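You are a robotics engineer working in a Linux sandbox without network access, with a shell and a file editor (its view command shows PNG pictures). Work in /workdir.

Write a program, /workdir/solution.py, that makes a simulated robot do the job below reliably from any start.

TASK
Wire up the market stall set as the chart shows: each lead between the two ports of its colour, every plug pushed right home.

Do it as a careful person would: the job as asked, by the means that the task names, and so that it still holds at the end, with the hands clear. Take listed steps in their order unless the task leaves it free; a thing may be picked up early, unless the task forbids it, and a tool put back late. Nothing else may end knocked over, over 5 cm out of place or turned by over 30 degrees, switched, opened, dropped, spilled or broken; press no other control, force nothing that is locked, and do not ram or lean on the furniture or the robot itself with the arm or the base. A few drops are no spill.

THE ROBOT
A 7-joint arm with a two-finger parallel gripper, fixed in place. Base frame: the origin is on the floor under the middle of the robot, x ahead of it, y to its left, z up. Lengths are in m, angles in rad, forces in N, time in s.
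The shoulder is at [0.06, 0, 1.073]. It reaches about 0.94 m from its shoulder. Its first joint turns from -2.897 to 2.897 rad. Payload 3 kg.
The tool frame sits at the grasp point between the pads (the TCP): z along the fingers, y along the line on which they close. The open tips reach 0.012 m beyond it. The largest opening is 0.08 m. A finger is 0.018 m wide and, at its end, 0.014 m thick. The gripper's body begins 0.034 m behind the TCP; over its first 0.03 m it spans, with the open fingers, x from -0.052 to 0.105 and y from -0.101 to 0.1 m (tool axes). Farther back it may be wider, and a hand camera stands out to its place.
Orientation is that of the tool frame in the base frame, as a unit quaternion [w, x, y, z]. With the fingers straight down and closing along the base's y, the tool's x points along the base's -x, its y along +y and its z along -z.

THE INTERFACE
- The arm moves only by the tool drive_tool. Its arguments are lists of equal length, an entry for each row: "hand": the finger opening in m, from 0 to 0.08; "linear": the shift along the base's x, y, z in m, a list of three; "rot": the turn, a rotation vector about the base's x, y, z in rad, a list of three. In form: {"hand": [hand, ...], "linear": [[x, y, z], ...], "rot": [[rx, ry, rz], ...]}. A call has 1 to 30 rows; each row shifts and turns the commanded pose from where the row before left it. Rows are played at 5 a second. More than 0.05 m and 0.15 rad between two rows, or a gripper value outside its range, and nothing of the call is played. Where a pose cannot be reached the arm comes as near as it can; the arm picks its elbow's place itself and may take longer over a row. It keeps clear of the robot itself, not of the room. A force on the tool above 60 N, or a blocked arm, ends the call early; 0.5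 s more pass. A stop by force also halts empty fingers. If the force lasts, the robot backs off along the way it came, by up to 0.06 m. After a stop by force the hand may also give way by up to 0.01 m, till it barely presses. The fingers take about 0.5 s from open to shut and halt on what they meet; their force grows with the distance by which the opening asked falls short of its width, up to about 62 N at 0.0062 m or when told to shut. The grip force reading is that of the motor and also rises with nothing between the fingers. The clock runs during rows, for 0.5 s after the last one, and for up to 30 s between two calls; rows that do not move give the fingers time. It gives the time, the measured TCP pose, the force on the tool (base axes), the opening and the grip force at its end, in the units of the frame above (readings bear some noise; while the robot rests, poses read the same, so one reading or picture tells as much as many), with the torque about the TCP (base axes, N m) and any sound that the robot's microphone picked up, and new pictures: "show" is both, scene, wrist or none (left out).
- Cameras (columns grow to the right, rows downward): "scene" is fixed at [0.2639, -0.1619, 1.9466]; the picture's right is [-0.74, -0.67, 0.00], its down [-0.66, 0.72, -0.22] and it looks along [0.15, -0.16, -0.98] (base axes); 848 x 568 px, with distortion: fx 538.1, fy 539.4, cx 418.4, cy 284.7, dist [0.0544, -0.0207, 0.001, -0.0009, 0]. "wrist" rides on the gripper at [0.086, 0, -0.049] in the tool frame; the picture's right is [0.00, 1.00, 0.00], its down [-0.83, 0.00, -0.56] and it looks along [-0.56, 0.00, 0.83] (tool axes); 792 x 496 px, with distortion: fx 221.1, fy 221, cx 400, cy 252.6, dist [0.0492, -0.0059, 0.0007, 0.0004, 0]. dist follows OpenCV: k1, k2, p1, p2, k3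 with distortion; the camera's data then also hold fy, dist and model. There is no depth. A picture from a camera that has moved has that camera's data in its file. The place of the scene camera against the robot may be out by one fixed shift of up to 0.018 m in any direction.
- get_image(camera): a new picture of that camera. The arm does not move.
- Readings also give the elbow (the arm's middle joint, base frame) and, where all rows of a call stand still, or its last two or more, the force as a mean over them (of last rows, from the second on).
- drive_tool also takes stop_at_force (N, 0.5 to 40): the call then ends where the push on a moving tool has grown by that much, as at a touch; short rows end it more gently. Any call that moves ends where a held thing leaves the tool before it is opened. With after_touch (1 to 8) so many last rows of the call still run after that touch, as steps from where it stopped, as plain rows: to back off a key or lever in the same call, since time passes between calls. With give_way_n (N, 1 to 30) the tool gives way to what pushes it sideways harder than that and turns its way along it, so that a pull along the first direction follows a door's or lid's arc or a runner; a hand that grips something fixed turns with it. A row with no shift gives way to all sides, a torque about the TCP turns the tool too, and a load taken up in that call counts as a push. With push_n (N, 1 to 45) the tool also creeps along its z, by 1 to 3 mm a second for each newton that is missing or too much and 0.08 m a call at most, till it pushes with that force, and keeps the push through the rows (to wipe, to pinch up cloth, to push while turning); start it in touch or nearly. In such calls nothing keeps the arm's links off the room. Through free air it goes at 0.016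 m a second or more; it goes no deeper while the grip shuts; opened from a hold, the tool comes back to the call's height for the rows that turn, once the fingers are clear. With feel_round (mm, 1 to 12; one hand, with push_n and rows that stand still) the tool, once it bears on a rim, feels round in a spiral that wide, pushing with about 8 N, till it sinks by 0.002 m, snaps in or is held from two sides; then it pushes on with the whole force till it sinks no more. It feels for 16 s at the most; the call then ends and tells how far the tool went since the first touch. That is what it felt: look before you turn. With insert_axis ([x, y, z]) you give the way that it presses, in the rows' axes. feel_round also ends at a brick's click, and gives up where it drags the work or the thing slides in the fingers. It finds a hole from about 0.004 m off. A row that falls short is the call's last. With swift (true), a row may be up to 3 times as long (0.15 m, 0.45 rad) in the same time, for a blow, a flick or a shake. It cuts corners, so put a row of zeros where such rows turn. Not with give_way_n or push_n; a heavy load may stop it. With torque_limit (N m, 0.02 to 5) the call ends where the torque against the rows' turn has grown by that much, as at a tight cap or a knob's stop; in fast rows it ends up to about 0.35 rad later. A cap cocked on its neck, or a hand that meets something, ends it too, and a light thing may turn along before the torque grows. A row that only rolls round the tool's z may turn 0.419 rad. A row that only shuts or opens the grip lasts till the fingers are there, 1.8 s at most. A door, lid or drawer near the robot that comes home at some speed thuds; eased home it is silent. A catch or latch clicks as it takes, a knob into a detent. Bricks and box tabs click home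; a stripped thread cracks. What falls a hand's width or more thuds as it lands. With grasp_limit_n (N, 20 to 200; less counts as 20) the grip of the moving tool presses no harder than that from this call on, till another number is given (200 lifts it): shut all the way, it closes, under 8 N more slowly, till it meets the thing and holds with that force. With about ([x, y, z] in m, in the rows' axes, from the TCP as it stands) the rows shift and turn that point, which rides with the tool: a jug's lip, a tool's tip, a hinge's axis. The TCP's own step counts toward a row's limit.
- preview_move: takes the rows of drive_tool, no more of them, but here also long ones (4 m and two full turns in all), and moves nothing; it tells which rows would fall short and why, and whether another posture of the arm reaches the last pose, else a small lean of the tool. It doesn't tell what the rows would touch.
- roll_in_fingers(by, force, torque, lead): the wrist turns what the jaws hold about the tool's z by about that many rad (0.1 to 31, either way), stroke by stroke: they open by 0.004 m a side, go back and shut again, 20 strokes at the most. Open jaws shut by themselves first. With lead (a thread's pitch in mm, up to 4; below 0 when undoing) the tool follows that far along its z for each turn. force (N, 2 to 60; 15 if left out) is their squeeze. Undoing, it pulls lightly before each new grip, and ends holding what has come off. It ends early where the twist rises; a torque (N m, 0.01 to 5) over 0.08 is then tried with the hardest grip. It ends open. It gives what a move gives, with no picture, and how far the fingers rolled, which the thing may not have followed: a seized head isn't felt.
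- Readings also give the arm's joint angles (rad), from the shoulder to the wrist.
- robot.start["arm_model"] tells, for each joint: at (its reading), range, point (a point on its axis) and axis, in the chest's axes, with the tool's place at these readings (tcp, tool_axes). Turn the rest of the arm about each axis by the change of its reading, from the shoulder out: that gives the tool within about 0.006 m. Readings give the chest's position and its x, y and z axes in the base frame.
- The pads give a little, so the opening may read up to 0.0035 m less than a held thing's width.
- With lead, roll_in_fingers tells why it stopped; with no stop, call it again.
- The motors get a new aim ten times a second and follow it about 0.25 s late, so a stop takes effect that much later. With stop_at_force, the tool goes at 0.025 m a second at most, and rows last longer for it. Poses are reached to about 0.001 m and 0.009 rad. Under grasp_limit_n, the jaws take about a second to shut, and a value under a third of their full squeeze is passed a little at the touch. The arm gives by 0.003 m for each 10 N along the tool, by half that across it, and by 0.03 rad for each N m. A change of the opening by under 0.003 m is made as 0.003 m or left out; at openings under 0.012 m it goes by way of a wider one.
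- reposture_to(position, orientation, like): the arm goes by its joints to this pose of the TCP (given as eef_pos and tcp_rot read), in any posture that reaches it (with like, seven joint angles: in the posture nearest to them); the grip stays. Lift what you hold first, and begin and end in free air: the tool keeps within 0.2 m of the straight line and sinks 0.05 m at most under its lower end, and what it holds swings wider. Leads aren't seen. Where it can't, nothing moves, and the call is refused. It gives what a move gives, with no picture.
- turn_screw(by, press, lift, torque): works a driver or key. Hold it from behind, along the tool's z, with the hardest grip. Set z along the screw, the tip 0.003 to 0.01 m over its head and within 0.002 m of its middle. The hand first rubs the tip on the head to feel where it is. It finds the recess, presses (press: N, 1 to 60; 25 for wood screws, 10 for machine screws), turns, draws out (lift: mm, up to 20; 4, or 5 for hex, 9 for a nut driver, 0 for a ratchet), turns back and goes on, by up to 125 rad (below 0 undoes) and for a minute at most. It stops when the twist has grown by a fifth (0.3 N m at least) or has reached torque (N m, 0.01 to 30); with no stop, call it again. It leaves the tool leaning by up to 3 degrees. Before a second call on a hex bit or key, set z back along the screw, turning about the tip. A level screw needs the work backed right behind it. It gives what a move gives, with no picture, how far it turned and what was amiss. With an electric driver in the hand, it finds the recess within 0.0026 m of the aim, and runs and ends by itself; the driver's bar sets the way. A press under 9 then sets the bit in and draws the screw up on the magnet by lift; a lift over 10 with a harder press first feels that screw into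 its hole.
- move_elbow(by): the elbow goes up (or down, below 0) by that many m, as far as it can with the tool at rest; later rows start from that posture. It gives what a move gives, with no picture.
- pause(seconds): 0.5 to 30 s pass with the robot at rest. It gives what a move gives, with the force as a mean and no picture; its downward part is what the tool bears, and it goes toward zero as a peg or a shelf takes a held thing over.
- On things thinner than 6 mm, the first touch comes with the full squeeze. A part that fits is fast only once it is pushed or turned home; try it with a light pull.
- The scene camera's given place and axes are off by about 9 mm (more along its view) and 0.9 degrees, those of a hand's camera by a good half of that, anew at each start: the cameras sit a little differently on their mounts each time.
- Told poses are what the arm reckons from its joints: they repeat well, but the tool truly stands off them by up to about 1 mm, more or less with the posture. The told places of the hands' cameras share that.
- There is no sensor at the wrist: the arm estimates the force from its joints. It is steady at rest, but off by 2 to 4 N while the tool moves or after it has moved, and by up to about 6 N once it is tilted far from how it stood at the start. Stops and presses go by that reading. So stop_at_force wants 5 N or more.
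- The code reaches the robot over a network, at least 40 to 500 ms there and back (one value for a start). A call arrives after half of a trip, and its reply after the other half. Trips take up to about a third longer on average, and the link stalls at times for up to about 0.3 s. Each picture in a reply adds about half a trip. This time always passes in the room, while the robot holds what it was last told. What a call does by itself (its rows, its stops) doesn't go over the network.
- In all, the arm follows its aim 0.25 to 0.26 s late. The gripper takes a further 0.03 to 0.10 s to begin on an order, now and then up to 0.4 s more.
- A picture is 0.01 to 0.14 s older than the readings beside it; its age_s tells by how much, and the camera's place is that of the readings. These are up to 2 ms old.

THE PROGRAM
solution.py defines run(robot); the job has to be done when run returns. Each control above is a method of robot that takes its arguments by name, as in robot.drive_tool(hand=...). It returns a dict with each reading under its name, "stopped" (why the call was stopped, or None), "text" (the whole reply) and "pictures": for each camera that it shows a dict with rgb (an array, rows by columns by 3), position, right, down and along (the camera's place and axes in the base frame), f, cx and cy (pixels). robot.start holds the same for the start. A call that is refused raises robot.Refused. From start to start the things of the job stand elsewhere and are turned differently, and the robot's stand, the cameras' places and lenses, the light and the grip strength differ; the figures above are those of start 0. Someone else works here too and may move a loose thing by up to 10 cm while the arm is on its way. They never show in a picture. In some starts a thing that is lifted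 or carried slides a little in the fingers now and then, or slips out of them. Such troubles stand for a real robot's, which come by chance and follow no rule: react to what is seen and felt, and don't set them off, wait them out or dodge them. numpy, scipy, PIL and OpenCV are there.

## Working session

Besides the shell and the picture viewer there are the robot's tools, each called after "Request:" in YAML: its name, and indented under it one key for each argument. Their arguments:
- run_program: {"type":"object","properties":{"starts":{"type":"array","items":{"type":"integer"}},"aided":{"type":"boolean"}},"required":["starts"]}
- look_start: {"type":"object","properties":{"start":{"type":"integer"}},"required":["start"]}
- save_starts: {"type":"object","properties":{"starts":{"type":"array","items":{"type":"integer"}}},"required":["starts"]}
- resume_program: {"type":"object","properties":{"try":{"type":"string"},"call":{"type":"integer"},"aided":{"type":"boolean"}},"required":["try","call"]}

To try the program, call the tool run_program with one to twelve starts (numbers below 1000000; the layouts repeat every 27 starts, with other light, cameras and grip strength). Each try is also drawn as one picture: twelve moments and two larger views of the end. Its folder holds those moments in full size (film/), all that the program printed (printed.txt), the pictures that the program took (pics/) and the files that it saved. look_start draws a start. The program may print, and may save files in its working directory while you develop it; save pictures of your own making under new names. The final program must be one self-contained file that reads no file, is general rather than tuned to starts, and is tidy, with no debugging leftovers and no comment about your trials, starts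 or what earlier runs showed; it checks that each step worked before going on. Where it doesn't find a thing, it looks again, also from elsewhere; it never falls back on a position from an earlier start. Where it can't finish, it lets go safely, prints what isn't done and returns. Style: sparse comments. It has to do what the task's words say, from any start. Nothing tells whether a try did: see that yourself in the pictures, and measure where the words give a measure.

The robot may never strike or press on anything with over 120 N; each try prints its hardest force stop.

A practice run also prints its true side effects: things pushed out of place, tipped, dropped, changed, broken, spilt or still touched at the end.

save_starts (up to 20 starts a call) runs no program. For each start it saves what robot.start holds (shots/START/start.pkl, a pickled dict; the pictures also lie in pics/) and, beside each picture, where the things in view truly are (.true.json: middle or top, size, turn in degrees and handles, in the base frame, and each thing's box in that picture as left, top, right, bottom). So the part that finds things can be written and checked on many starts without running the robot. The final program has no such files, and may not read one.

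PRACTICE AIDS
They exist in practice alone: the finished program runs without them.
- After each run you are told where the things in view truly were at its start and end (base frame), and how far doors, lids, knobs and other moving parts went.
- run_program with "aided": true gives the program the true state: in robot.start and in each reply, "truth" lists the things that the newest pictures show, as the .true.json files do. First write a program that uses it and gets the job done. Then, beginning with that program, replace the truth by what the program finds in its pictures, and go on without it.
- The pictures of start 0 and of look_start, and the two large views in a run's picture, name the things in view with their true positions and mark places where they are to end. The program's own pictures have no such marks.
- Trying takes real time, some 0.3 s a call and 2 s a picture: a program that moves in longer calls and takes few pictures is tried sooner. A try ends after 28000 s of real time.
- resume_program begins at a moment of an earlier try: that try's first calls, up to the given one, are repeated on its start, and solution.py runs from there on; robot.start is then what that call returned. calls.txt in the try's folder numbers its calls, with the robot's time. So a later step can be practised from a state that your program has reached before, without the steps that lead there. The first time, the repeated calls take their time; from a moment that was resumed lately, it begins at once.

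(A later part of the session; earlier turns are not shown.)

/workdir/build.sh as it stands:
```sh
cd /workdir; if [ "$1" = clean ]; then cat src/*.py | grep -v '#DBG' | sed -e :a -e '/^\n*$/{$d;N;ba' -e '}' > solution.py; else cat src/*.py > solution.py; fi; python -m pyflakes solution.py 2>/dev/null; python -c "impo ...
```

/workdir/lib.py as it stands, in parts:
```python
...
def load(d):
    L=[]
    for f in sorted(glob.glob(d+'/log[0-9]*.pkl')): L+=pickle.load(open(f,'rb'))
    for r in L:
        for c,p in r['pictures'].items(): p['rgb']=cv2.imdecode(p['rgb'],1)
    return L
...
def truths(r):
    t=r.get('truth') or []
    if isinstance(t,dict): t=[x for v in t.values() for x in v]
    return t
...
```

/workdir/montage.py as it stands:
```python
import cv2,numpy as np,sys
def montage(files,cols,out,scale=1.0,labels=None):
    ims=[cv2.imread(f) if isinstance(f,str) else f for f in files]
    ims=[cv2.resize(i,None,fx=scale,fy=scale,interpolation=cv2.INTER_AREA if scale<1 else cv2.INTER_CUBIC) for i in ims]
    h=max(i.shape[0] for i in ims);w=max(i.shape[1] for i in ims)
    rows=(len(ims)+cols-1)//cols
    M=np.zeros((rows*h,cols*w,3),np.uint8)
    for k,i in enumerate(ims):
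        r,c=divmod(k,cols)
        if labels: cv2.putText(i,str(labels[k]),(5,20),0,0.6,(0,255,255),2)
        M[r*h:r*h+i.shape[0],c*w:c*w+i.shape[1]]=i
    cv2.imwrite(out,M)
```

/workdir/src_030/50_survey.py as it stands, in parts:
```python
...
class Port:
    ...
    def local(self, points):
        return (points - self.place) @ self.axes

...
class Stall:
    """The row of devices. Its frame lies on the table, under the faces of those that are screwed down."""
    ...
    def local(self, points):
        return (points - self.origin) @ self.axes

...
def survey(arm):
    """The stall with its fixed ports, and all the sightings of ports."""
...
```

```bash
cd /workdir && cat src/50_survey* src/60_scout*
```

```text
# ---------------------------------------------------------------- stall

# boxes in the frame of a device's first port: ahead, left, up
BODIES = {
    "drawer": [((0.0, -0.07, -0.04), (0.28, 0.15, 0.055))],
    "printer": [((0.0, -0.096, -0.04), (0.18, 0.036, 0.17))],
    "till": [((0.0, -0.181, -0.04), (0.18, 0.061, 0.22))],
    "reader": [((0.0, -0.046, -0.04), (0.15, 0.046, 0.08))],
    "modem": [((0.0, -0.09, -0.04), (0.05, 0.03, 0.073)), ((0.034, -0.079, 0.07), (0.042, 0.019, 0.126)),
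              ((0.01, -0.112, -0.04), (0.04, 0.05, -0.035))],
    "battery": [((0.0, -0.123, -0.04), (0.2, 0.037, 0.09))],
}
SEATED_PLUG = ((-0.045, -0.009, -0.008), (0.0, 0.009, 0.008))
HANDLE = np.array([0.13, -0.043, 0.118])


class Port:
    def __init__(self, colour, device, place=None, yaw=0.0):
        self.colour, self.device, self.place, self.yaw = colour, device, place, yaw
        self.vacate()

    def vacate(self):
        self.filled = self.snapped = self.pressed = self.home = False
        self.roll = 0.0

    @property
    def allowed_gap(self):
        """The more surely a plug was felt to be home, the less weight has a small gap in the pictures."""
        return SEAT_GAP * (3 if self.snapped and self.pressed else 1)

    @property
    def axes(self):
        return frame(self.yaw)

    def at(self, ahead, left=0.0, up=0.0):
        return self.place + self.axes @ [ahead, left, up]

    def local(self, points):
        return (points - self.place) @ self.axes

    def moved(self, place, yaw=None):
        return Port(self.colour, self.device, place, self.yaw if yaw is None else yaw)


class Stall:
    """The row of devices. Its frame lies on the table, under the faces of those that are screwed down."""

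    def __init__(self, inner_places):
        self.ports = [Port(colour, device) for device, colours in CHART.items() for colour in colours]
        for port, place in zip(self.ports[1:], inner_places):
            port.place = place
        middle, self.yaw = row_frame(np.array([port.place for port in self.on(*SCREWED_DOWN)]))
        till_yaw = row_frame(np.array([port.place for port in self.on("till")]))[1]
        for port in self.ports:
            port.yaw = till_yaw if port.device == "till" else self.yaw
        self.origin, self.axes = middle - PORT_HEIGHT * UP, frame(self.yaw)
        self.level = self.origin[2]

    def on(self, *devices):
        return [port for port in self.ports if port.device in devices]

    def free(self, colour):
        return [port for port in self.ports if port.colour == colour and not port.filled]

    def at(self, ahead, left, up):
        return self.origin + self.axes @ [ahead, left, up]

    def local(self, points):
        return (points - self.origin) @ self.axes

    def is_plausible(self):
        steps = [np.linalg.norm(a.place - b.place) for a, b in zip(self.ports, self.ports[1:]) if a.device == b.device]
        return (np.allclose(steps, PORT_PITCH, atol=0.005)
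                and all(abs(self.local(port.place)[0]) < 0.004 for port in self.on(*SCREWED_DOWN)))

    def put(self, port, place, yaw):
        """Notes a port's new pose; the other ports of its device go along."""
        before, after = port.moved(port.place), port.moved(place, yaw)
        for mate in self.on(port.device):
            mate.place, mate.yaw = place if mate is port else after.at(*before.local(mate.place)), yaw

    def boxes(self, supposed=None):
        """What stands in the hand's way, each with the port that fixes it. One device may be supposed elsewhere."""
        yield from ((port, SEATED_PLUG) for port in self.ports if port.filled)
        for device, boxes in BODIES.items():
            port = supposed if supposed and supposed.device == device else self.on(device)[0]
            if port.place is not None:
                yield from ((port, box) for box in boxes)

    def clearance(self, points, supposed=None):
        return min(box_gap(port.local(points), box) for port, box in self.boxes(supposed))

    def hand_room(self, places, axes, points=HAND, supposed=None):
        """Least distance to the devices with the TCP at each of the places."""
        places, gaps = np.array(places)[:, None], [0.05]
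        for port, box in self.boxes(supposed):
            if box_gap(port.local(places - 0.08 * axes[:, 2]), box) < 0.18:
                corners = port.place + lattice(*zip(*box)) @ port.axes.T
                gaps += [box_gap(port.local(places + points @ axes.T), box), box_gap((corners - places) @ axes, HAND_BODY)]
        return min(gaps)


def find_row(arm):
    """The table's rough level, and the middle and heading of the row of leads."""
    first = arm.picture()
    height = arm.place[2]
    out = bearing(arm.place - arm.shoulder)
    for azimuth in (None, 0.0, 0.7, -0.7):
        if azimuth is not None:
            out = azimuth
            first = arm.look(np.r_[(arm.shoulder + 0.38 * heading(out))[:2], height], tool_axes(out, 0.0))
        aside = heading(out - np.copysign(np.pi / 2, out))
        second = arm.look(arm.aim + 0.12 * aside, tool_axes(0.5 * out, -0.1), hand=0.08)
        level, points = locate_leads(first, second)
        if len(points) >= 80:
            return (level, *row_frame(points))
    raise Stuck("the leads were not found")


def match_chart(groups, poses, yaw):
    """The stall, if the sightings hold the ports between the drawer and the battery in the chart's order."""
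    local = poses[:, :3] @ frame(yaw)
    order = [i for i in np.argsort(-local[:, 1]) if abs(local[i, 2] - np.median(local[:, 2])) < 0.005]
    best, least = None, 60
    for chosen in map(list, itertools.combinations(order, 2 * len(KINDS) - 2)):
        stall = Stall(poses[chosen, :3])
        cost = sum(unlikeness(groups[i], port.colour) for i, port in zip(chosen, stall.ports[1:]))
        if cost < least and stall.is_plausible():
            best, least = stall, cost
    dbg("chart", least, len(order), len(groups))  #DBG
    return best


def survey(arm):
    """The stall with its fixed ports, and all the sightings of ports."""
    level, middle, yaw = find_row(arm)
    middle[2] = level
    arm.lens.white = grey_of(arm.look(middle + frame(yaw) @ [0.08, 0, 0.22], tool_axes(yaw, 0.15)).rgb)
    patches, views = find_patches(arm.view), []

    def look(place, towards, tilt):
        axes = tool_axes(towards, arm.easy_tilt(place, tilt))
        place = arm.within_reach(place, axes)
        if not arm.go(place, axes, look=True):
            arm.go(np.r_[arm.aim[:2], level + SAFE_HEIGHT] - 0.05 * heading(yaw))
            arm.unwind(np.r_[place[:2], level + SAFE_HEIGHT] - 0.05 * heading(yaw))
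            arm.go(place, axes, look=True)
        views.append(arm.picture())
        patches.extend(find_patches(views[-1]))

    def sighted():
        return np.array([group[0]["pose"] for group in group_patches(patches, level)]).reshape(-1, 4)

    for sides, height in (((0.27, -0.25), 0.17), ((0.4, 0.13, -0.13, -0.36), 0.2)):
        for side in sides:
            poses = sighted()
            if len(poses) >= 3:
                yaw += np.median(wrap(poses[:, 3] - yaw))
                middle += heading(yaw) * (np.median((poses[:, :3] - middle) @ heading(yaw)) - 0.25)
            look(middle + frame(yaw) @ [0.08, side, height], yaw, 0.4)
        poses = sighted()
        if len(poses) < 4:
            continue
        # Close views with the hand turned various ways tell the camera's error from the ports' places.
        yaw += np.median(wrap(poses[:, 3] - yaw))
        local = poses[:, :3] @ frame(yaw)
        local = local[np.abs(local[:, 0] - np.median(local[:, 0])) < 0.12]
        stations = np.linspace(local[:, 1].min() + 0.02, local[:, 1].max() - 0.02, 10)
        swings = [(0.45, 0.25, 0.09), (-0.45, 0.65, 0.055), (0.45, 0.65, 0.055), (-0.45, 0.25, 0.09)]
        for i, side in enumerate(stations):
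            swing, tilt, rise = (0.0, 0.5, 0.05) if i in (0, len(stations) - 1) else swings[i % 4]
            front = local[np.abs(local[:, 1] - side) < 0.2, 0].min(initial=np.median(local[:, 0]))
            target = frame(yaw) @ [front, side, np.median(local[:, 2]) + rise]
            look(target - (0.1 if swing else 0.08) * heading(yaw + swing), yaw + swing, tilt)
        arm.lens.white = np.median([grey_of(view.rgb[:len(view.rgb) // 2]) for view in views], 0)
        groups = [group for group in group_patches(patches, level) if len(group) > 1]
        stall = match_chart(groups, adjust(groups, arm.lens), yaw) if calibrate(arm, views, groups) else None
        dbg("cal", arm.lens.error, [len(g) for g in groups], [(round(float(g[0]["hue"])), round(float(g[0]["hole"]))) for g in groups])  #DBG
        if stall:
            return stall, patches
    raise Stuck("the ports were not found")


def find_handle(view, stall, near):
    """The battery's port as told by the orange bar of its handle, or None."""
    ahead, left = np.mgrid[-0.16:0.16:0.001, -0.16:0.16:0.001]
    points = np.r_[near[:2], stall.level + PORT_HEIGHT + HANDLE[2]] + np.stack([ahead, left, 0 * left], -1) @ stall.axes.T
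    mask = sample(view.leads["orange"] + view.leads["red"], view.project(points))
    guesses = []
    for yaw in np.radians(np.arange(-60, 61, 2)):
        bar = np.zeros((131, 131), np.float32)
        fill_hull(bar, (CORNERS * [20, 112, 0] @ frame(yaw).T)[:, 1::-1] + 65, 1)
        _, score, _, cell = cv2.minMaxLoc(cv2.filter2D(mask, -1, (2 * bar - cv2.dilate(bar, disc(7))) / bar.sum()))
        guesses.append((score, stall.yaw + yaw, cell))
    score, yaw, cell = max(guesses)
    dbg("handle", score, np.degrees(yaw - stall.yaw), stall.local(points[cell[::-1]]))  #DBG
    return stall.ports[-1].moved(points[cell[::-1]] - frame(yaw) @ HANDLE, yaw) if score > 0.45 else None


# ---------------------------------------------------------------- moving and looking

class Scout:
    """Moves the hand about the stall and keeps track of what is loose there."""

    def __init__(self, arm, stall):
        self.arm, self.stall = arm, stall
        self.lying, self.steep_view = [], None

    def route(self, place, axes):
        """Waypoints to a pose that keep above the leads and off the devices."""
        arm, stall = self.arm, self.stall
        ends = [(arm.aim, arm.aim_axes), (place, axes)]
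        needed = min(0.012, *(arm.clearance(*end) - 0.002 for end in ends))
        for front in (1.0, -0.06, -0.1, -0.15, -0.22):
            route = []
            for end, end_axes in ends:
                ahead, left, up = stall.local(end)
                route.append((stall.at(min(ahead, front), left, max(up, CARRY_HEIGHT)), end_axes))
            route.append(ends[1])
            if arm.is_clear(route, needed):
                break
        return route

    def unwind(self, towards):
        """Rises, with whatever lean the wrist allows, and takes up an easy posture again."""
        arm, stall = self.arm, self.stall
        start, end = (stall.at(min(p[0], -0.17), p[1], SAFE_HEIGHT) for p in map(stall.local, (arm.aim, towards)))
        for tilt in (0.75, 0.2, 1.1):
            axes = tool_axes(bearing(start - arm.shoulder), tilt)
            arm.follow(self.route(arm.within_reach(start, axes), axes))
            if stall.local(arm.place)[2] > 0.22:
                return arm.unwind(arm.within_reach(end, tool_axes(0.0, 0.0)))

    def travel(self, place, axes, **options):
        if self.arm.follow(self.route(place, axes), **options):
            return True
        self.unwind(place)
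        return self.arm.follow(self.route(place, axes), **options)

    def look_from(self, place, yaw, tilt, hand=0.08):
        """The hand goes wide open, so that no plug can catch behind the fingers."""
        axes = tool_axes(yaw, self.arm.easy_tilt(place, tilt))
        place = self.arm.within_reach(place, axes)
        while self.arm.clearance(place, axes) < 0.02:
            place = place - 0.01 * self.stall.axes[:, 0]
        self.travel(place, axes, hand=hand, look=True)
        return self.arm.picture()

    def note_plugs(self, view, left):
        stall = self.stall
        ahead, side = np.mgrid[-0.34:0.02:0.001, left - 0.22:left + 0.22:0.001]
        plugs = spot_plugs(view, stall.origin + np.stack([ahead, side, 0 * side], -1) @ stall.axes.T)

        def in_view(plug):
            sight = plug.place + np.outer(np.linspace(0, 0.5, 30), view.place - plug.place)
            return (abs(stall.local(plug.place)[1] - left) < 0.19 and view.shows(view.project(plug.corners())).all()
                    and stall.clearance(sight) > 0.002)

        plugs = list(filter(in_view, plugs))
        kept = [p for p in self.lying if not in_view(p) and not any(q.is_at(p) for q in plugs)]
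        self.lying = []
        for colour in KINDS:
            known = [plug for plug in plugs + kept if plug.colour == colour]
            self.lying += sorted(known, key=lambda plug: plug.match < 0.7)[:len(stall.free(colour))]
        dbg("  plugs", *["%s%s %.0f m%.2f" % (p.colour[0], np.round(stall.local(p.place)[:2] * 1e3), np.degrees(wrap(p.yaw - stall.yaw)), p.match) for p in plugs])  #DBG

    def look_down(self, point, height=0.115):
        """Takes a steep view of a point on the table and notes the plugs that it shows."""
        stall = self.stall
        place = np.r_[point[:2], stall.level + height] - 0.015 * stall.axes[:, 0]
        self.steep_view = self.look_from(place, stall.yaw, 0.05)
        self.note_plugs(self.steep_view, stall.local(point)[1])

    def sweep(self, enough, sides=(0.33, 0.0, -0.33), ahead=-0.17):
        if self.stall.local(self.arm.aim)[1] < 0:
            sides = sides[::-1]
        for side in sides:
            if not enough():
                self.look_down(self.stall.at(ahead, side, 0), height=0.16)

    def likely_place(self, port):
        """Where a loose port was last seen, or else a place past its end of the row."""
        if port.place is not None:
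            return port.place
        return self.stall.ports[1].at(0, 0.13) if port.device == "drawer" else self.stall.ports[-2].at(0, -0.11)

    def place_loose(self, port, patches, sightings):
        """Takes the pose of a loose device from its port's patches, if there are enough of them."""
        stall = self.stall
        others = [other.place for other in stall.ports if other.device != port.device and other.place is not None]
        for group in group_patches(patches, stall.level):
            place = group[0]["pose"][:3]
            if (len(group) >= sightings and np.linalg.norm(place - self.likely_place(port)) < 0.18
                    and np.linalg.norm(others - place, axis=1).min() > 0.04 and unlikeness(group, port.colour) < 20):
                pose = adjust([group], self.arm.lens)[0]
                if abs(pose[2] - stall.level - PORT_HEIGHT) < 0.004:
                    stall.put(port, pose[:3], pose[3])
                    dbg("loose", port.colour, len(group), np.round(stall.local(port.place) * 1e3, 1), np.degrees(port.yaw - stall.yaw))  #DBG
                    return True
        return False

    def look_at_port(self, port):
        patches = []
        for swing, back in ((0.4, 0.07), (-0.3, 0.07), (0.0, 0.16), (0.5, 0.12), (-0.5, 0.12), (0.15, 0.08)):
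            yaw = port.yaw + swing
            place = self.likely_place(port) + 0.06 * UP - (back + 0.08 * (port.place is None)) * heading(yaw)
            patches += find_patches(self.look_from(place, yaw, 0.45))
            if self.place_loose(port, patches, 2):
                return True
            self.place_loose(port, patches, 1)
        return False

    def look_at_battery(self):
        """Finds the battery by its handle, which shows even when the modem hides its port."""
        modem, port = self.stall.ports[-2:]
        for side, back in ((-0.14, 0.05), (-0.2, 0.1), (-0.07, 0.1)):
            view = self.look_from(modem.at(-back, side, 0.3), self.stall.yaw, 0.1)
            found = find_handle(view, self.stall, modem.at(0.12, -0.14))
            if found:
                self.stall.put(port, found.place, found.yaw)
                return True
        return False

    def look_at_seat(self, port, left):
        return self.look_from(port.at(-0.04, left, 0.1), self.stall.yaw, 0.2, hand=0.06)

    def seated(self, port, views):
        """The plug that the views show in a port, and how far it stands out."""
        patch, plug = fit_seated(port, views)
        face = patch.place if patch.match > 0.6 else port.place
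        if port.device not in SCREWED_DOWN and np.linalg.norm(face - port.place) > 0.0015:
            lone = len(self.stall.on(port.device)) == 1
            self.stall.put(port, np.r_[face[:2], port.place[2]], patch.yaw if lone else port.yaw)
        gap = (face - plug.at(BODY)) @ port.axes[:, 0]
        dbg("  seat", port.colour, "%.1f m%.2f %.2f" % (gap * 1e3, plug.match, patch.match), np.round(port.local(plug.at(BODY)) * 1e3, 1))  #DBG
        likely = port.snapped and abs(gap) < 0.003
        return (plug, gap) if plug.match > (0.3 if likely else 0.55) else (None, np.inf)
```

```bash
cd /workdir && cat src/65_room* src/35_plugs*; cat s2.py
```

```text
# ---------------------------------------------------------------- making room

PUSH_OPENING = 0.03
FINGERTIP = np.array([-0.009, -PUSH_OPENING / 2 - 0.012, 0.012])


def hold_pose(plug, hold):
    """The tool's pose when it holds a plug in this way."""
    axes = frame(*plug.angles[:2], hold.roll)
    above = hold.lift + finger_drop(hold.tilt) - plug.kind.height / 2
    return plug.at(hold.along) + above * axes[:, 2], axes @ tool_axes(0.0, hold.tilt)


def best_hold(arm, port, holds, out=0.0, supposed=None, enough=0.005):
    """The first hold that leaves the hand enough room with the plug so far out, or the best; and that room."""
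    def room(hold):
        place, axes = hold_pose(Plug(port.colour, port.at(-BODY / 2 - out), [port.yaw, 0, 0]), hold)
        way_in = place - np.outer([0, 0.02, 0.05], port.axes[:, 0])
        return min(arm.stall.hand_room(way_in, axes, supposed=supposed), arm.reach_left(place, axes) - 0.004,
                   place[2] + (HAND @ axes[2]).min() - arm.stall.level - CABLE, enough)

    best = (-np.inf, None)
    for hold, roll in itertools.product(holds, sorted(KINDS[port.colour].rolls, key=lambda roll: abs(roll - port.roll))):
        if best[0] < enough:
            hold = hold._replace(roll=roll)
            best = max(best, (room(hold), hold))
    return best[::-1]


def has_room(arm, port, margin, supposed=None):
    """Whether a plug can be set into the port and then pressed home."""
    return all(best_hold(arm, port, holds, out, supposed, margin)[1] >= margin
               for holds, out in ((TABLE_HOLDS, KINDS[port.colour].nose - 0.007), (PRESS_HOLDS, 0.0)))


def middle_of(device):
    return np.mean(BODIES[device][0], 0) * [1, 1, 0]


def shifted(port, shift, swing):
    """A lone port after its device has been shifted, and turned about its middle."""
    middle = middle_of(port.device)
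    return port.moved(port.at(*middle) + shift - frame(port.yaw + swing) @ middle, port.yaw + swing)


class LooseEnd:
    """The drawer or the battery, which may stand so that the hand cannot get at its port or its neighbour's."""

    def __init__(self, scout, port, neighbour):
        self.scout, self.arm, self.stall = scout, scout.arm, scout.stall
        self.port, self.neighbour, self.first = port, neighbour, port.moved(port.place)
        self.middle = middle_of(port.device)

    def offset(self, pose):
        return pose.at(*self.middle) - self.first.at(*self.middle), wrap(pose.yaw - self.first.yaw)

    def in_place(self, pose, share=1.0):
        shift, swing = self.offset(pose)
        return np.linalg.norm(shift) < share * MOST_SHIFT and abs(swing) < share * MOST_SWING

    def outline(self, pose):
        low, high = BODIES[pose.device][0]
        ticks = [np.linspace(low[i], high[i], 15) for i in (0, 1)]
        return pose.place + lattice(*ticks, [0.002 - PORT_HEIGHT]) @ pose.axes.T

    def gap_to_others(self, points):
        return self.stall.clearance(points, self.port.moved(None))

    def would_do(self, pose, margin):
        needed = [pose] * (not self.port.home) + [self.neighbour] * (not self.neighbour.home)
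        return all(has_room(self.arm, port, margin, pose) for port in needed)

    def plan_push(self):
        """The least push on its face, with one fingertip, that makes room: the hand's way, the shift and the swing."""
        port, others = self.port, self.port.moved(None)
        low, high = BODIES[port.device][0]
        places = np.linspace(low[1] + 0.02, high[1] - 0.02, 5)
        for way, slant, left in lattice(np.arange(0.006, 0.04, 0.004), (0, -0.45, 0.45), places):
            # A box on its four corners slides along the push and turns with its moment.
            shift, contact = way * heading(slant), np.array([0, left, 0.025])
            swing = np.cross(contact - self.middle, shift)[2] / np.sum((low - self.middle)[:2] ** 2)
            pose = shifted(port, port.axes @ shift, swing)
            if not self.in_place(pose, 0.9) or self.gap_to_others(self.outline(pose)) < 0.003:
                continue
            path = []
            for at, ahead in ((port, -0.02), (port, 0.003), (pose, 0.004)):
                axes = tool_axes(at.yaw + 0.15, 0.75)
                path.append((at.at(*contact + [ahead, 0, 0]) - axes @ FINGERTIP, axes))
            if (all(self.stall.hand_room([place], axes, supposed=others) > 0.005 and self.arm.reach_left(place, axes) > 0.01
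                    for place, axes in path) and self.would_do(pose, 0.007)):
                dbg("push", port.device, way, slant, left, np.degrees(swing))  #DBG
                return path, port.axes @ shift, swing
        return None

    def push(self, path, shift, swing):
        arm, port = self.arm, self.port
        if not self.scout.travel(*path[0], hand=PUSH_OPENING):
            return
        arm.go(*path[1], step=0.004)
        for _ in range(4):
            before = arm.place
            if arm.go(*path[2], step=0.002, stop_at_force=40) or np.linalg.norm(arm.place - before) < 0.002:
                break
        share = np.clip(1 - np.linalg.norm(arm.aim - path[2][0]) / np.linalg.norm(path[2][0] - path[1][0]), 0, 1)
        arm.go(arm.aim - 0.02 * port.axes[:, 0], step=0.01)
        pose = shifted(port, share * shift, share * swing)
        self.stall.put(port, pose.place, pose.yaw)
        if port.filled:
            self.scout.seated(port, [self.scout.look_at_seat(port, left) for left in (0.03, -0.07)])
        else:
            self.scout.look_at_port(port)

    def plan_slide(self):
        """The least move of the battery by its handle, sideways first, that makes room."""
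        axes = self.stall.axes
        moves = lattice(np.arange(-8, 8) * 0.01, np.arange(-9, 1) * 0.01, np.arange(-4, 11) * 0.07)
        effort = np.column_stack([np.hypot(moves[:, 0], moves[:, 1]) / MOST_SHIFT, np.abs(moves[:, 2]) / MOST_SWING])
        for ahead, left, swing in moves[np.argsort(np.linalg.norm(effort, 3, axis=1))]:
            pose = shifted(self.port, axes @ [ahead, left, 0], swing)
            outline = self.outline(pose)
            behind, beside, _ = np.abs(self.neighbour.local(outline)).max(0)
            astray = (shifted(pose, axes @ [error, 0.008, 0], 0) for error in (0.008, -0.008))
            if (behind < 0.29 and beside < 0.34 and self.gap_to_others(outline) > 0.01
                    and all(self.would_do(other, 0.005) for other in astray)):
                dbg("slide", ahead, left, np.degrees(swing))  #DBG
                return [shifted(self.port, axes @ [0, left, 0], swing), pose]
        return None

    def slide(self, poses):
        """Slides the battery by its handle through the given poses of its port."""
        arm, port = self.arm, self.port

        def at_handle(pose, rise=0.0):
            return pose.at(*HANDLE) + rise * UP, tool_axes(pose.yaw, 0.42) @ turn([0, 0, -np.pi / 2])

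        def above(place, axes):
            return [(place - 0.06 * axes[:, 2], axes), (place + 0.13 * UP - 0.1 * self.stall.axes[:, 0], axes)]

        place, axes = at_handle(port)
        way_in = above(place, axes)[::-1]
        if not arm.can_follow(way_in + [at_handle(pose) for pose in [port] + poses]):
            self.scout.unwind(place)
        if arm.follow(way_in, hand=0.045) and arm.go(place, step=0.01, stop_at_force=10):
            arm.go(hand=0.0, rest=3)
            if 0.01 < arm.width < 0.022:
                # Bearing part of its weight keeps it from tipping.
                arm.follow([at_handle(pose, 0.006) for pose in [port] + poses], step=0.004, swing=0.035, rest=2)
                yaw = bearing(np.cross(UP, arm.axes[:, 0]))
                self.stall.put(port, np.r_[(arm.place - frame(yaw) @ HANDLE)[:2], port.place[2]], yaw)
                arm.go(np.r_[arm.place[:2], place[2]], arm.axes, step=0.002)
            arm.go(hand=0.045, rest=2)
        arm.follow(above(arm.aim, arm.aim_axes) + [(self.neighbour.at(-0.1, -0.14, 0.24), tool_axes(port.yaw, 0.1))])

    def make_room(self):
        """Moves it as little as it takes; False if it was left as it stood."""
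        for tries in range(3):
            if self.would_do(self.port, 0.003):
                return tries > 0
            if plan := self.plan_push():
                self.push(*plan)
            elif self.port.device == "battery" and self.scout.look_at_battery():
                if poses := self.plan_slide():
                    self.slide(poses)
                self.scout.look_at_port(self.port)
            else:
                return tries > 0
        return True

    def put_back(self):
        """Brings the battery back near its first pose, if it had to go far."""
        for _ in range(3):
            if self.in_place(self.port) or not self.scout.look_at_battery():
                return
            shift, swing = self.offset(self.port)
            shift *= min(1, 0.7 * MOST_SHIFT / max(np.linalg.norm(shift), 1e-6))
            self.slide([shifted(self.first, shift, np.clip(swing, -0.75 * MOST_SWING, 0.75 * MOST_SWING))])
            self.scout.look_at_battery()


CORNERS = lattice(*[(-0.5, 0.5)] * 3)
# doubt in a plug's place (along its own axes) and in its angles
FLAT = (0.01, 0.01, 0.0005, 0.3, 0.02, 0.02)
LYING = (0.01, 0.01, 0.002, 0.3, 0.06, 0.06)
HELD = (0.0005, 0.002, 0.003, 0.002, 0.01, 0.06)
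SEATED = (0.005, 0.002, 0.001, 0.03, 0.02, 0.05)
PRINTED = (0.005, 0.002, 0.0005, 0.03, 0.001, 0.001)


class Plug:
    """A plug's body, or another box of its colour: its middle, and its yaw, pitch and roll."""

    def __init__(self, colour, place, angles, size=None):
        self.colour, self.kind = colour, KINDS[colour]
        self.place, self.angles = np.array(place, float), np.array(angles, float)
        self.yaw, self.axes = self.angles[0], frame(*angles)
        self.size = np.array([BODY, self.kind.width, self.kind.height]) if size is None else size
        self.match = 0.0

    def at(self, along):
        """The point of the axis that lies so far ahead of the body's rear end."""
        return self.place + np.multiply.outer(np.subtract(along, BODY / 2), self.axes[:, 0])

    def corners(self, grown=0.0):
        return self.place + (CORNERS * (self.size + 2 * grown)) @ self.axes.T

    def gap(self, points):
        return box_gap((points - self.place) @ self.axes, (-self.size / 2, self.size / 2 + [self.kind.nose, 0, 0]))

    def is_at(self, other):
        return self.gap(other.place[None]) < 0.004

    def tail(self, grown=0.0):
        return self.at(-0.008) + (CORNERS * (np.array([0.016, 0.005, 0.004]) + 2 * grown)) @ self.axes.T


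def fill_hull(image, points, value):
    cv2.fillConvexPoly(image, cv2.convexHull(np.int32(np.round(points * 16))), value, shift=4)


def outline(view, plug, covers):
    """Points of the silhouette that no cover hides, as weights on the corners, and the outward normals there."""
    uv = view.project(plug.corners())
    hull = cv2.convexHull(np.float32(uv), returnPoints=False).ravel()
    weights, normals = [], []
    for a, b in zip(hull, np.roll(hull, -1)):
        length = np.linalg.norm(uv[b] - uv[a])
        normal = np.array([uv[b, 1] - uv[a, 1], uv[a, 0] - uv[b, 0]]) / max(length, 1e-6)
        for share in np.linspace(0.12, 0.88, min(int(0.75 * length), 40)):
            weights.append((1 - share) * np.eye(8)[a] + share * np.eye(8)[b])
            normals.append(normal * np.sign(normal @ (uv[a] - uv.mean(0))))
    weights, normals = np.reshape(weights, (-1, 8)), np.reshape(normals, (-1, 2))
    clear = view.shows(weights @ uv, 4)
    for cover in covers:
        hull = cv2.convexHull(np.float32(view.project(cover)))
        clear &= np.array([cv2.pointPolygonTest(hull, tuple(p), False) < 0 for p in weights @ uv + 1.5 * normals], bool)
    return weights[clear], normals[clear]


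def fit_plug(plug, views, slack, covers=()):
    """Fits the body's silhouette to the views."""
    def posed(x):
        return Plug(plug.colour, plug.place + plug.axes @ x[:3], plug.angles + x[3:6], plug.size)

    def misfit(x):
        corners = posed(x).corners(x[6] - BEVEL)
        return np.concatenate([((view.project(w @ corners) - uv) * n).sum(1) for view, w, n, uv in edges])

    x, scale = np.zeros(7), np.r_[slack, 0.0002]
    tints = [view.tint(plug.colour, view.project(plug.corners())) for view in views]
    for reach in (4, 3, 2.5, 2.5):
        edges, count, now = [], 0, posed(x)
        for view, tint in zip(views, tints):
            weights, normals = outline(view, now, [now.tail(0.0012), *covers])
            uv = view.project(weights @ now.corners(x[6] - BEVEL))
            offset, inner, outer = edge_offsets(tint, uv, normals, reach)
            good = (inner > 0.25) & (np.abs(outer) < 0.35 * inner)
            edges.append((view, weights[good], normals[good], (uv + offset[:, None] * normals)[good]))
            count += len(uv)
        x = least_squares(lambda x: np.r_[misfit(x), np.tile(x / scale, 9) / 3], x, x_scale=scale,
                          loss="soft_l1", f_scale=0.4, max_nfev=6).x
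    fitted = posed(x)
    fitted.match = (np.abs(misfit(x)) < 0.8).sum() / max(count, 20)
    fitted.grown = x[6]  #DBG
    return fitted


def fit_seated(port, views):
    """The port's patch and the plug in it, each fitted where the other does not adjoin it."""
    angles = [port.yaw, 0, 0]
    patch = Plug(port.colour, port.place, angles, PATCH + 2 * BEVEL)
    guesses = (Plug(port.colour, port.at(ahead - BODY / 2), [port.yaw, 0, port.roll]) for ahead in (0, -0.005, -0.01, 0.005))
    plug = max((fit_plug(guess, views, SEATED, [patch.corners(0.001)]) for guess in guesses), key=lambda fit: fit.match)
    covers = [plug.corners(0.001), plug.tail(0.001)]
    patch = max((fit_plug(Plug(port.colour, place, angles, patch.size), views, PRINTED, covers)
                 for place in (port.place, plug.at(BODY))), key=lambda fit: fit.match)
    return patch, plug


def spot_plugs(view, ground):
    """The plugs that lie on a grid of table points 1 mm apart."""
    uv = view.project(ground + 0.006 * UP)
    masks = {colour: sample(mask, uv) for colour, mask in view.leads.items()}
    bare = 1 - sum(masks.values())
    across = np.column_stack([ground[0, 1] - ground[0, 0], ground[1, 0] - ground[0, 0]]) * 1e6
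    plugs = []
    for colour, mask in masks.items():
        bulk = cv2.GaussianBlur(mask, (0, 0), 5) * (cv2.blur(mask, (61, 61)) < 0.5)
        for _ in range(5):
            _, peak, _, cell = cv2.minMaxLoc(bulk)
            if peak < 0.45:
                break
            cv2.circle(bulk, cell, 22, 0, -1)
            own, empty = (cv2.getRectSubPix(image, (91, 91), cell) for image in (mask, bare))
            place = ground[cell[::-1]] + KINDS[colour].height / 2 * UP
            guesses = []
            for yaw in np.arange(24) * np.pi / 12:
                plug = Plug(colour, place, [yaw, 0, 0])
                shape = np.zeros((71, 71), np.float32)
                for part in (plug.corners(), plug.tail()):
                    rays = part - view.place
                    flat = view.place + rays * (ground[0, 0, 2] + 0.006 - view.place[2]) / rays[:, 2:]
                    fill_hull(shape, (flat - place) @ across + 35, 1)
                score = (cv2.matchTemplate(own - empty, shape, cv2.TM_CCORR)
                         - cv2.matchTemplate(own, cv2.dilate(shape, disc(5)) - shape, cv2.TM_CCORR)) / shape.sum()
                _, best, _, shift = cv2.minMaxLoc(score)
                guesses.append((best, yaw, shift))
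            score, yaw, shift = max(guesses)
            if score < 0.4:
                continue
            plug = Plug(colour, place + across @ np.subtract(shift, 10) * 1e-6, [yaw, 0, 0])
            plug = fit_plug(plug, [view], FLAT)
            beyond = np.arange(0.002, 0.03, 0.002)
            wide = cv2.dilate(view.leads[colour], disc(2))
            behind, ahead = (sample(wide, view.project(plug.at(along))).sum() for along in (-beyond, BODY + beyond))
            if ahead > behind + 3:
                plug = fit_plug(Plug(colour, plug.place, [plug.yaw + np.pi, 0, 0]), [view], FLAT)
            plug.score = score  #DBG
            if plug.match > 0.45:
                plugs.append(plug)
    plugs.sort(key=lambda plug: -plug.match)
    return [p for i, p in enumerate(plugs) if not any(q.is_at(p) for q in plugs[:i])]


def trace_cable(view, plug, level):
    """Points 6 mm apart along the cable behind a plug, each with the heading towards the plug."""
    own = cv2.GaussianBlur(view.leads[plug.colour], (0, 0), 1.5)
    image = own + 0.25 * (sum(view.leads.values()) - view.leads[plug.colour])
    point, yaw, trace = plug.at(-0.01), plug.yaw, []
    for _ in range(20):
        bends = np.linspace(-0.4, 0.4, 17)
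        sag = 0.15 * (level + CABLE / 2 - point[2])
        steps = np.array([sag * UP - 0.006 * heading(yaw + bend) for bend in bends])
        scores = sample(image, view.project(point + np.multiply.outer([0.7, 1.0, 1.5, 2.0], steps))).mean(0)
        best = np.argmax(scores - 0.2 * np.abs(bends))
        if scores[best] < 0.2:
            break
        point, yaw = point + steps[best], yaw + bends[best]
        trace.append((point, yaw))
    return trace


def occupied(points, views, own=()):
    """Which points hold a piece of a lead, as far as the views agree; own are boxes to leave out."""
    maybe, seen = np.ones(len(points), bool), np.zeros(len(points), bool)
    for view in views:
        image = sum(view.leads.values())
        for corners in own:
            if ((corners - view.place) @ view.axes[:, 2]).min() > 0.01:
                fill_hull(image, view.project(corners), -1)
        uv = view.project(points)
        value = sample(image, np.round(uv))
        maybe &= (value != 0) | ~view.shows(uv)
        seen |= value > 0
    return maybe & seen


# compact summary: drops the force trace of clean insertions
import sys,re,io,contextlib,glob,os
from sum import summarize
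for pat in sys.argv[1:]:
  for d in sorted(glob.glob('runs/'+pat+'*')):
    d=os.path.basename(d); b=io.StringIO()
    try:
        with contextlib.redirect_stdout(b): summarize(d)
    except Exception as e: print(d,'ERR',e)
    print('##',d,open('runs/%s/printed.txt'%d).read().strip()[-300:]); ok=[]
    for l in b.getvalue().splitlines():
        l=re.sub(r'( -?\d+\.\d:-?\d+)+\*( -?\d+\.\d:-?\d+)*',lambda m:' IN%d'%max(int(x) for x in re.findall(r':(-?\d+)',m.group(0))) if m.group(0).count(":")<15 else m.group(0),l)
        l=re.sub(r' S[a-z]-?0\.\d(?= |$)','',l).replace(' nosight','~').replace('  ',' ')
        m=re.fullmatch(r'#\d+ (\w)\d\.>(\d) \(-?\d+,-?\d+\|-?\d+,-?\d\) ?~? ?(DRAW\d+)?~? IN(\d+)',l)
        if m: ok.append('%s%s%s:%s'%(m.group(1),m.group(2),'d' if m.group(3) else '',m.group(4)))
        else:
            if ok: print('  ',*ok); ok=[]
            print(l)
```

```bash
cd /workdir && tail -40 solution.py; ls runs | tail -5; cat runs/037*/printed.txt | head -60
```

```text
import numpy as np
def run(robot):
    y=np.radians(-29.3); a=np.array([np.cos(y),np.sin(y),0]); l=np.array([-a[1],a[0],0])
    p0=np.array(robot.start['eef_pos'])
    def go(rows,**o):
        n=len(rows); r=robot.drive_tool(hand=[0.0]*n,linear=np.round(np.outer(rows,a)*1e-3,4).tolist(),rot=[[0,0,0]]*n,**o)
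        f=np.array(r['wrist_force']); p=(np.array(r['eef_pos'])-p0)*1e3
        t=r['truth']; t=[x for v in t.values() for x in v] if isinstance(t,dict) else t
        d=[(np.array(x['centre'])-p0)@a*1e3 for x in t if 'drawer' in x['name']]
        print(rows,'%.1f: F%.0f'%(p@a,f@a),np.round(d[:1],1),r.get('heard',''),(r['stopped'] or '')[10:70])
        return 'snap' in str(r.get('heard',''))
    go([0])
    for v in (10,14,18,22,26):
        go([-6])
        if go([v,-(v-9)]): break
    go([2]); go([2]); go([-3])
032_start6
033_start2
034_start2
036_start7
037_start7
[0] 0.0: F-11 [177.8]  
[-6] -2.0: F1 [177.8]  
[10, -1] 3.7: F-8 [180.9]  
[-6] 0.6: F-1 [180.]  
[14, -5] 9.8: F-1 [183.1]  
[-6] 5.8: F5 [179.6]  
[18, -9] 13.3: F-11 [185.3] snap 
[2] 15.0: F-9 [186.7]  
[2] 15.5: F-6 [187.6]  
[-3] 15.5: F-5 [187.6]  
```

```bash
cd /workdir && cat t37.py; cat t36.py; cat sum.py | head -70
```

```text
from lib import *
import re
R=[]
for d in sorted(sum((glob.glob('runs/%s*'%p) for p in sys.argv[1:]),[])):
    L=[]
    for f in sorted(glob.glob(d+'/log[0-9]*.pkl')): L+=pickle.load(open(f,'rb'))
    S=pickle.load(open(d+'/survey.pkl','rb')); st=Stall(np.array([p[1] for p in S['ports'][1:-1]]))
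    for l in open(d+'/dbg.txt'):
        if m:=re.match(r'   #(\d+) ',l): n=int(m.group(1))
        if l.startswith('=='): c=l.split()[1]
        if l.startswith('  plug '):
            v=[float(x) for x in re.findall(r'-?\d+\.?\d*',l)]
            for x in truths(L[n]):
                if x['name']==c+' plug' and np.linalg.norm(st.local(np.array(x['centre']))[:2]*1e3-v[:2])<15: R.append((90-x['tilt'],v[4],v[2],c[0],v[6],st.local(np.array(x['centre']))[2]*1e3-KINDS[c].height*500))
for c in 'obgyr':
    a=np.array([r[1:3] for r in R if r[3]==c and r[0]==0]); print(c,len(a),a.mean(0).round(1),a.std(0).round(1),a.max(0),a.min(0))
print([(r[3],r[0],r[1],r[2],round(float(r[5]),1)) for r in sorted(R) if r[0]!=0])
# per insertion: peak before snap, true plug pose in front of the mouth (left, up, yaw, pitch), along error, final gap
from lib import *
import re
for d in sorted(sum((glob.glob('runs/%s*'%p) for p in sys.argv[2:]),[])):
    L=[]
    for f in sorted(glob.glob(d+'/log[0-9]*.pkl')): L+=pickle.load(open(f,'rb'))
    S=pickle.load(open(d+'/survey.pkl','rb')); st=Stall(np.array([p[1] for p in S['ports'][1:-1]]))
    k=None;o=[]
    for l in open(d+'/dbg.txt'):
        if m:=re.match(r'   #(\d+) ',l): n=int(m.group(1))
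        if l.startswith('  port'): k=int(l.split()[1]); peak=0; pre=None
        if l.startswith('  grips'): g=l.split()[2] if l.split()[2]!='trace' else ''
        if k in(1,2,3,4,5,6,7,8) and l.startswith('      d='):
            v=[float(x) for x in re.findall(r'-?\d+\.?\d*',l)]; p=st.ports[k]
            if v[0]==-3 and (t:=true_seat(L[n],p)): pre='al%.1f y%.1f z%.1f yaw%.0f p%.0f'%((t[0][0]+KINDS[p.colour].nose)*1e3-v[1],*(t[0][1:]*1e3),np.degrees(wrap(np.radians(t[1]['yaw']+90)-p.yaw,np.pi)),90-t[1]['tilt'])
            if 'snap' in l:
                if peak>float(sys.argv[1]) or 'k' in g: print(d[5:],p.colour[0],k,g,'peak%.0f'%peak,pre)
                k=None
            peak=max(peak,v[4])
import sys,re
def summarize(d,lo=0,hi=10**9):
    cur=None;out=[]
    for l in open('runs/%s/dbg.txt'%d):
        l=l.rstrip()
        m=re.match(r'   #(\d+) ',l)
        if m:
            n=int(m.group(1))
            if cur is not None:
                if 'passed its limit' in l: cur+=' !STOP%s@%d'%(re.search(r'limit at (\d+)',l).group(1),n)
                elif 'out of reach' in l: cur+=' !REACH@%d'%n
                elif 'unwound' in l: cur+=' UNW'
                elif 'sank' in l or 'felt' in l: cur+=' FEEL'
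                elif 'changed by as much' in l: cur+=' touch'
                elif 'stopped' in l: cur+=' !'+l[l.index('stopped'):][16:50]
            continue
        if l.startswith('=='):
            if cur: out.append((n0,cur))
            n0=n+1
            p=l.split(); cur='#%d %s%s'%(n0,p[1][0],p[2])
        elif cur is None: continue
        elif l.startswith('  plug '):
            v=[float(x) for x in re.findall(r'-?\d+\.?\d*',l)]
            cur+=' (%.0f,%.0f|%.0f,%.0f'%(v[0],v[1],v[3],v[4])+(' m%.1f)'%v[6] if v[6]<0.85 else ')')
        elif l.startswith('  port'): cur+='>'+l.split()[1]
        elif l.startswith('  grips'): cur+=' '+'/'.join(l.split()[1:3] if l.split()[1]!='D4' else [])
        elif l.startswith('  held'):
            v=[float(x) for x in re.findall(r'-?\d+\.?\d*',l)]
            cur+=' h(%.1f m%.1f)'%(v[2],v[5]) if abs(v[2])>1.2 else ''
        elif l.startswith('      d='):
            v=[float(x) for x in re.findall(r'-?\d+\.?\d*',l)]
            if v[0]>0: cur+=' %.1f:%.0f'%(v[1],v[4])+('*' if 'snap' in l else '')+('POP' if 'pop' in l else '')
        elif l.startswith('  seat'):
            v=[float(x) for x in re.findall(r'-?\d+\.?\d*',l)]
            cur+=' S%s%.1f'%(l.split()[1][0],v[0])+('(m%.2f %.2f)'%(v[1],v[2]) if min(v[1:3])<0.8 else '')
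        elif l.startswith('   preview'):
            if 'short' in l: cur+=' noprev'
        elif l.startswith('  plugs'): cur+='.'
        elif l.startswith('  sight'):
            if 'sight []' in l: cur+=' nosight'
        elif l.startswith('loose'): cur+=' L'
        else: cur+=' '+l.strip()[:40]
    out.append((n0,cur))
    for n0,c in out:
        if lo<=n0<=hi: print(c[:900])
if __name__=='__main__':
    summarize(sys.argv[1],*[int(a) for a in sys.argv[2:]])
```

```bash
cd /workdir && cat > t38.py <<'E'
from lib import *
import re,os
if os.path.exists('pitch.pkl') and len(sys.argv)<2: R=pickle.load(open('pitch.pkl','rb'))
else:
  R=[]
  for d in sorted(sum((glob.glob('runs/%s*'%p) for p in sys.argv[1:]),[])):
    L=[]
    try:
      for f in sorted(glob.glob(d+'/log[0-9]*.pkl')): L+=pickle.load(open(f,'rb'))
      S=pickle.load(open(d+'/survey.pkl','rb')); st=Stall(np.array([p[1] for p in S['ports'][1:-1]]))
    except Exception as e: continue
    for l in open(d+'/dbg.txt'):
        if m:=re.match(r'   #(\d+) ',l): n=int(m.group(1))
        if l.startswith('=='): c=l.split()[1]
        if l.startswith('  plug '):
            v=[float(x) for x in re.findall(r'-?\d+\.?\d*',l)]
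            if 'truth' not in L[n]: continue
            for x in truths(L[n]):
                if x['name']==c+' plug' and np.linalg.norm(st.local(np.array(x['centre']))[:2]*1e3-v[:2])<15: R.append((90-x['tilt'],v[4],v[2],c[0],v[6],st.local(np.array(x['centre']))[2]*1e3-KINDS[c].height*500))
  pickle.dump(R,open('pitch.pkl','wb'))
a=np.array([r[:3] for r in R],float); t,p,z=a.T; print(len(a),(t>2).sum())
def score(est,name):
    e=np.abs(est-t); print(name,'>3:',(e>3).sum(),'>5:',(e>5).sum(),'>8:',(e>8).sum(),'rms %.2f'%np.sqrt((e**2).mean()))
score(np.where((p>-2)&(p<5.7),0,p),'now')
for th in (1.0,1.3,1.6,2.0):
    score(np.where(z>th,p+2,0),'z>%.1f'%th)
for w in (1,2,3,4):
  for th in (6,7,8,9,10,11):
    s=p+w*z; score(np.where(s>th+w*.5,np.minimum(p+2.5,4.1*z+1),0),'p+%dz>%.1f'%(w,th+w*.5))
E
cat lib.py | head -20; sh build.sh; python t38.py 02 03
```

```text
import glob,pickle,sys
exec(''.join(open(f).read() for f in sorted(glob.glob('/workdir/src/*.py'))))
from montage import montage
np.set_printoptions(suppress=True, linewidth=200, precision=4)
def load(d):
    L=[]
    for f in sorted(glob.glob(d+'/log[0-9]*.pkl')): L+=pickle.load(open(f,'rb'))
    for r in L:
        for c,p in r['pictures'].items(): p['rgb']=cv2.imdecode(p['rgb'],1)
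    return L
def setup(d):
    L=load(d); S=pickle.load(open(d+'/survey.pkl','rb'))
    lens=Lens(); lens.error=S['error']; lens.white=S['white']
    st=Stall(np.array([p[1] for p in S['ports'][1:-1]]))
    for i in (0,-1): st.ports[i].place,st.ports[i].yaw=S['ports'][i][1:]
    return L,lens,st
def truths(r):
    t=r.get('truth') or []
    if isinstance(t,dict): t=[x for v in t.values() for x in v]
    return t
1861 solution.py
210 14
now >3: 14 >5: 8 >8: 1 rms 1.77
z>1.0 >3: 37 >5: 10 >8: 1 rms 2.17
z>1.3 >3: 19 >5: 5 >8: 1 rms 1.64
z>1.6 >3: 13 >5: 3 >8: 1 rms 1.45
z>2.0 >3: 11 >5: 4 >8: 1 rms 1.38
p+1z>6.5 >3: 12 >5: 7 >8: 1 rms 1.47
p+1z>7.5 >3: 11 >5: 6 >8: 1 rms 1.40
p+1z>8.5 >3: 13 >5: 8 >8: 1 rms 1.54
p+1z>9.5 >3: 12 >5: 7 >8: 1 rms 1.49
p+1z>10.5 >3: 11 >5: 6 >8: 0 rms 1.31
p+1z>11.5 >3: 12 >5: 7 >8: 1 rms 1.48
p+2z>7.0 >3: 12 >5: 7 >8: 1 rms 1.50
p+2z>8.0 >3: 11 >5: 6 >8: 1 rms 1.41
p+2z>9.0 >3: 11 >5: 6 >8: 1 rms 1.40
p+2z>10.0 >3: 13 >5: 8 >8: 1 rms 1.54
p+2z>11.0 >3: 13 >5: 8 >8: 1 rms 1.54
p+2z>12.0 >3: 11 >5: 6 >8: 0 rms 1.31
p+3z>7.5 >3: 16 >5: 10 >8: 1 rms 1.69
p+3z>8.5 >3: 14 >5: 7 >8: 1 rms 1.57
p+3z>9.5 >3: 10 >5: 5 >8: 1 rms 1.34
p+3z>10.5 >3: 10 >5: 5 >8: 1 rms 1.34
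p+3z>11.5 >3: 12 >5: 7 >8: 1 rms 1.48
p+3z>12.5 >3: 13 >5: 8 >8: 1 rms 1.54
p+4z>8.0 >3: 22 >5: 12 >8: 1 rms 1.89
p+4z>9.0 >3: 16 >5: 10 >8: 1 rms 1.69
p+4z>10.0 >3: 14 >5: 7 >8: 1 rms 1.54
p+4z>11.0 >3: 11 >5: 4 >8: 1 rms 1.36
p+4z>12.0 >3: 10 >5: 5 >8: 1 rms 1.34
p+4z>13.0 >3: 11 >5: 6 >8: 1 rms 1.43
```

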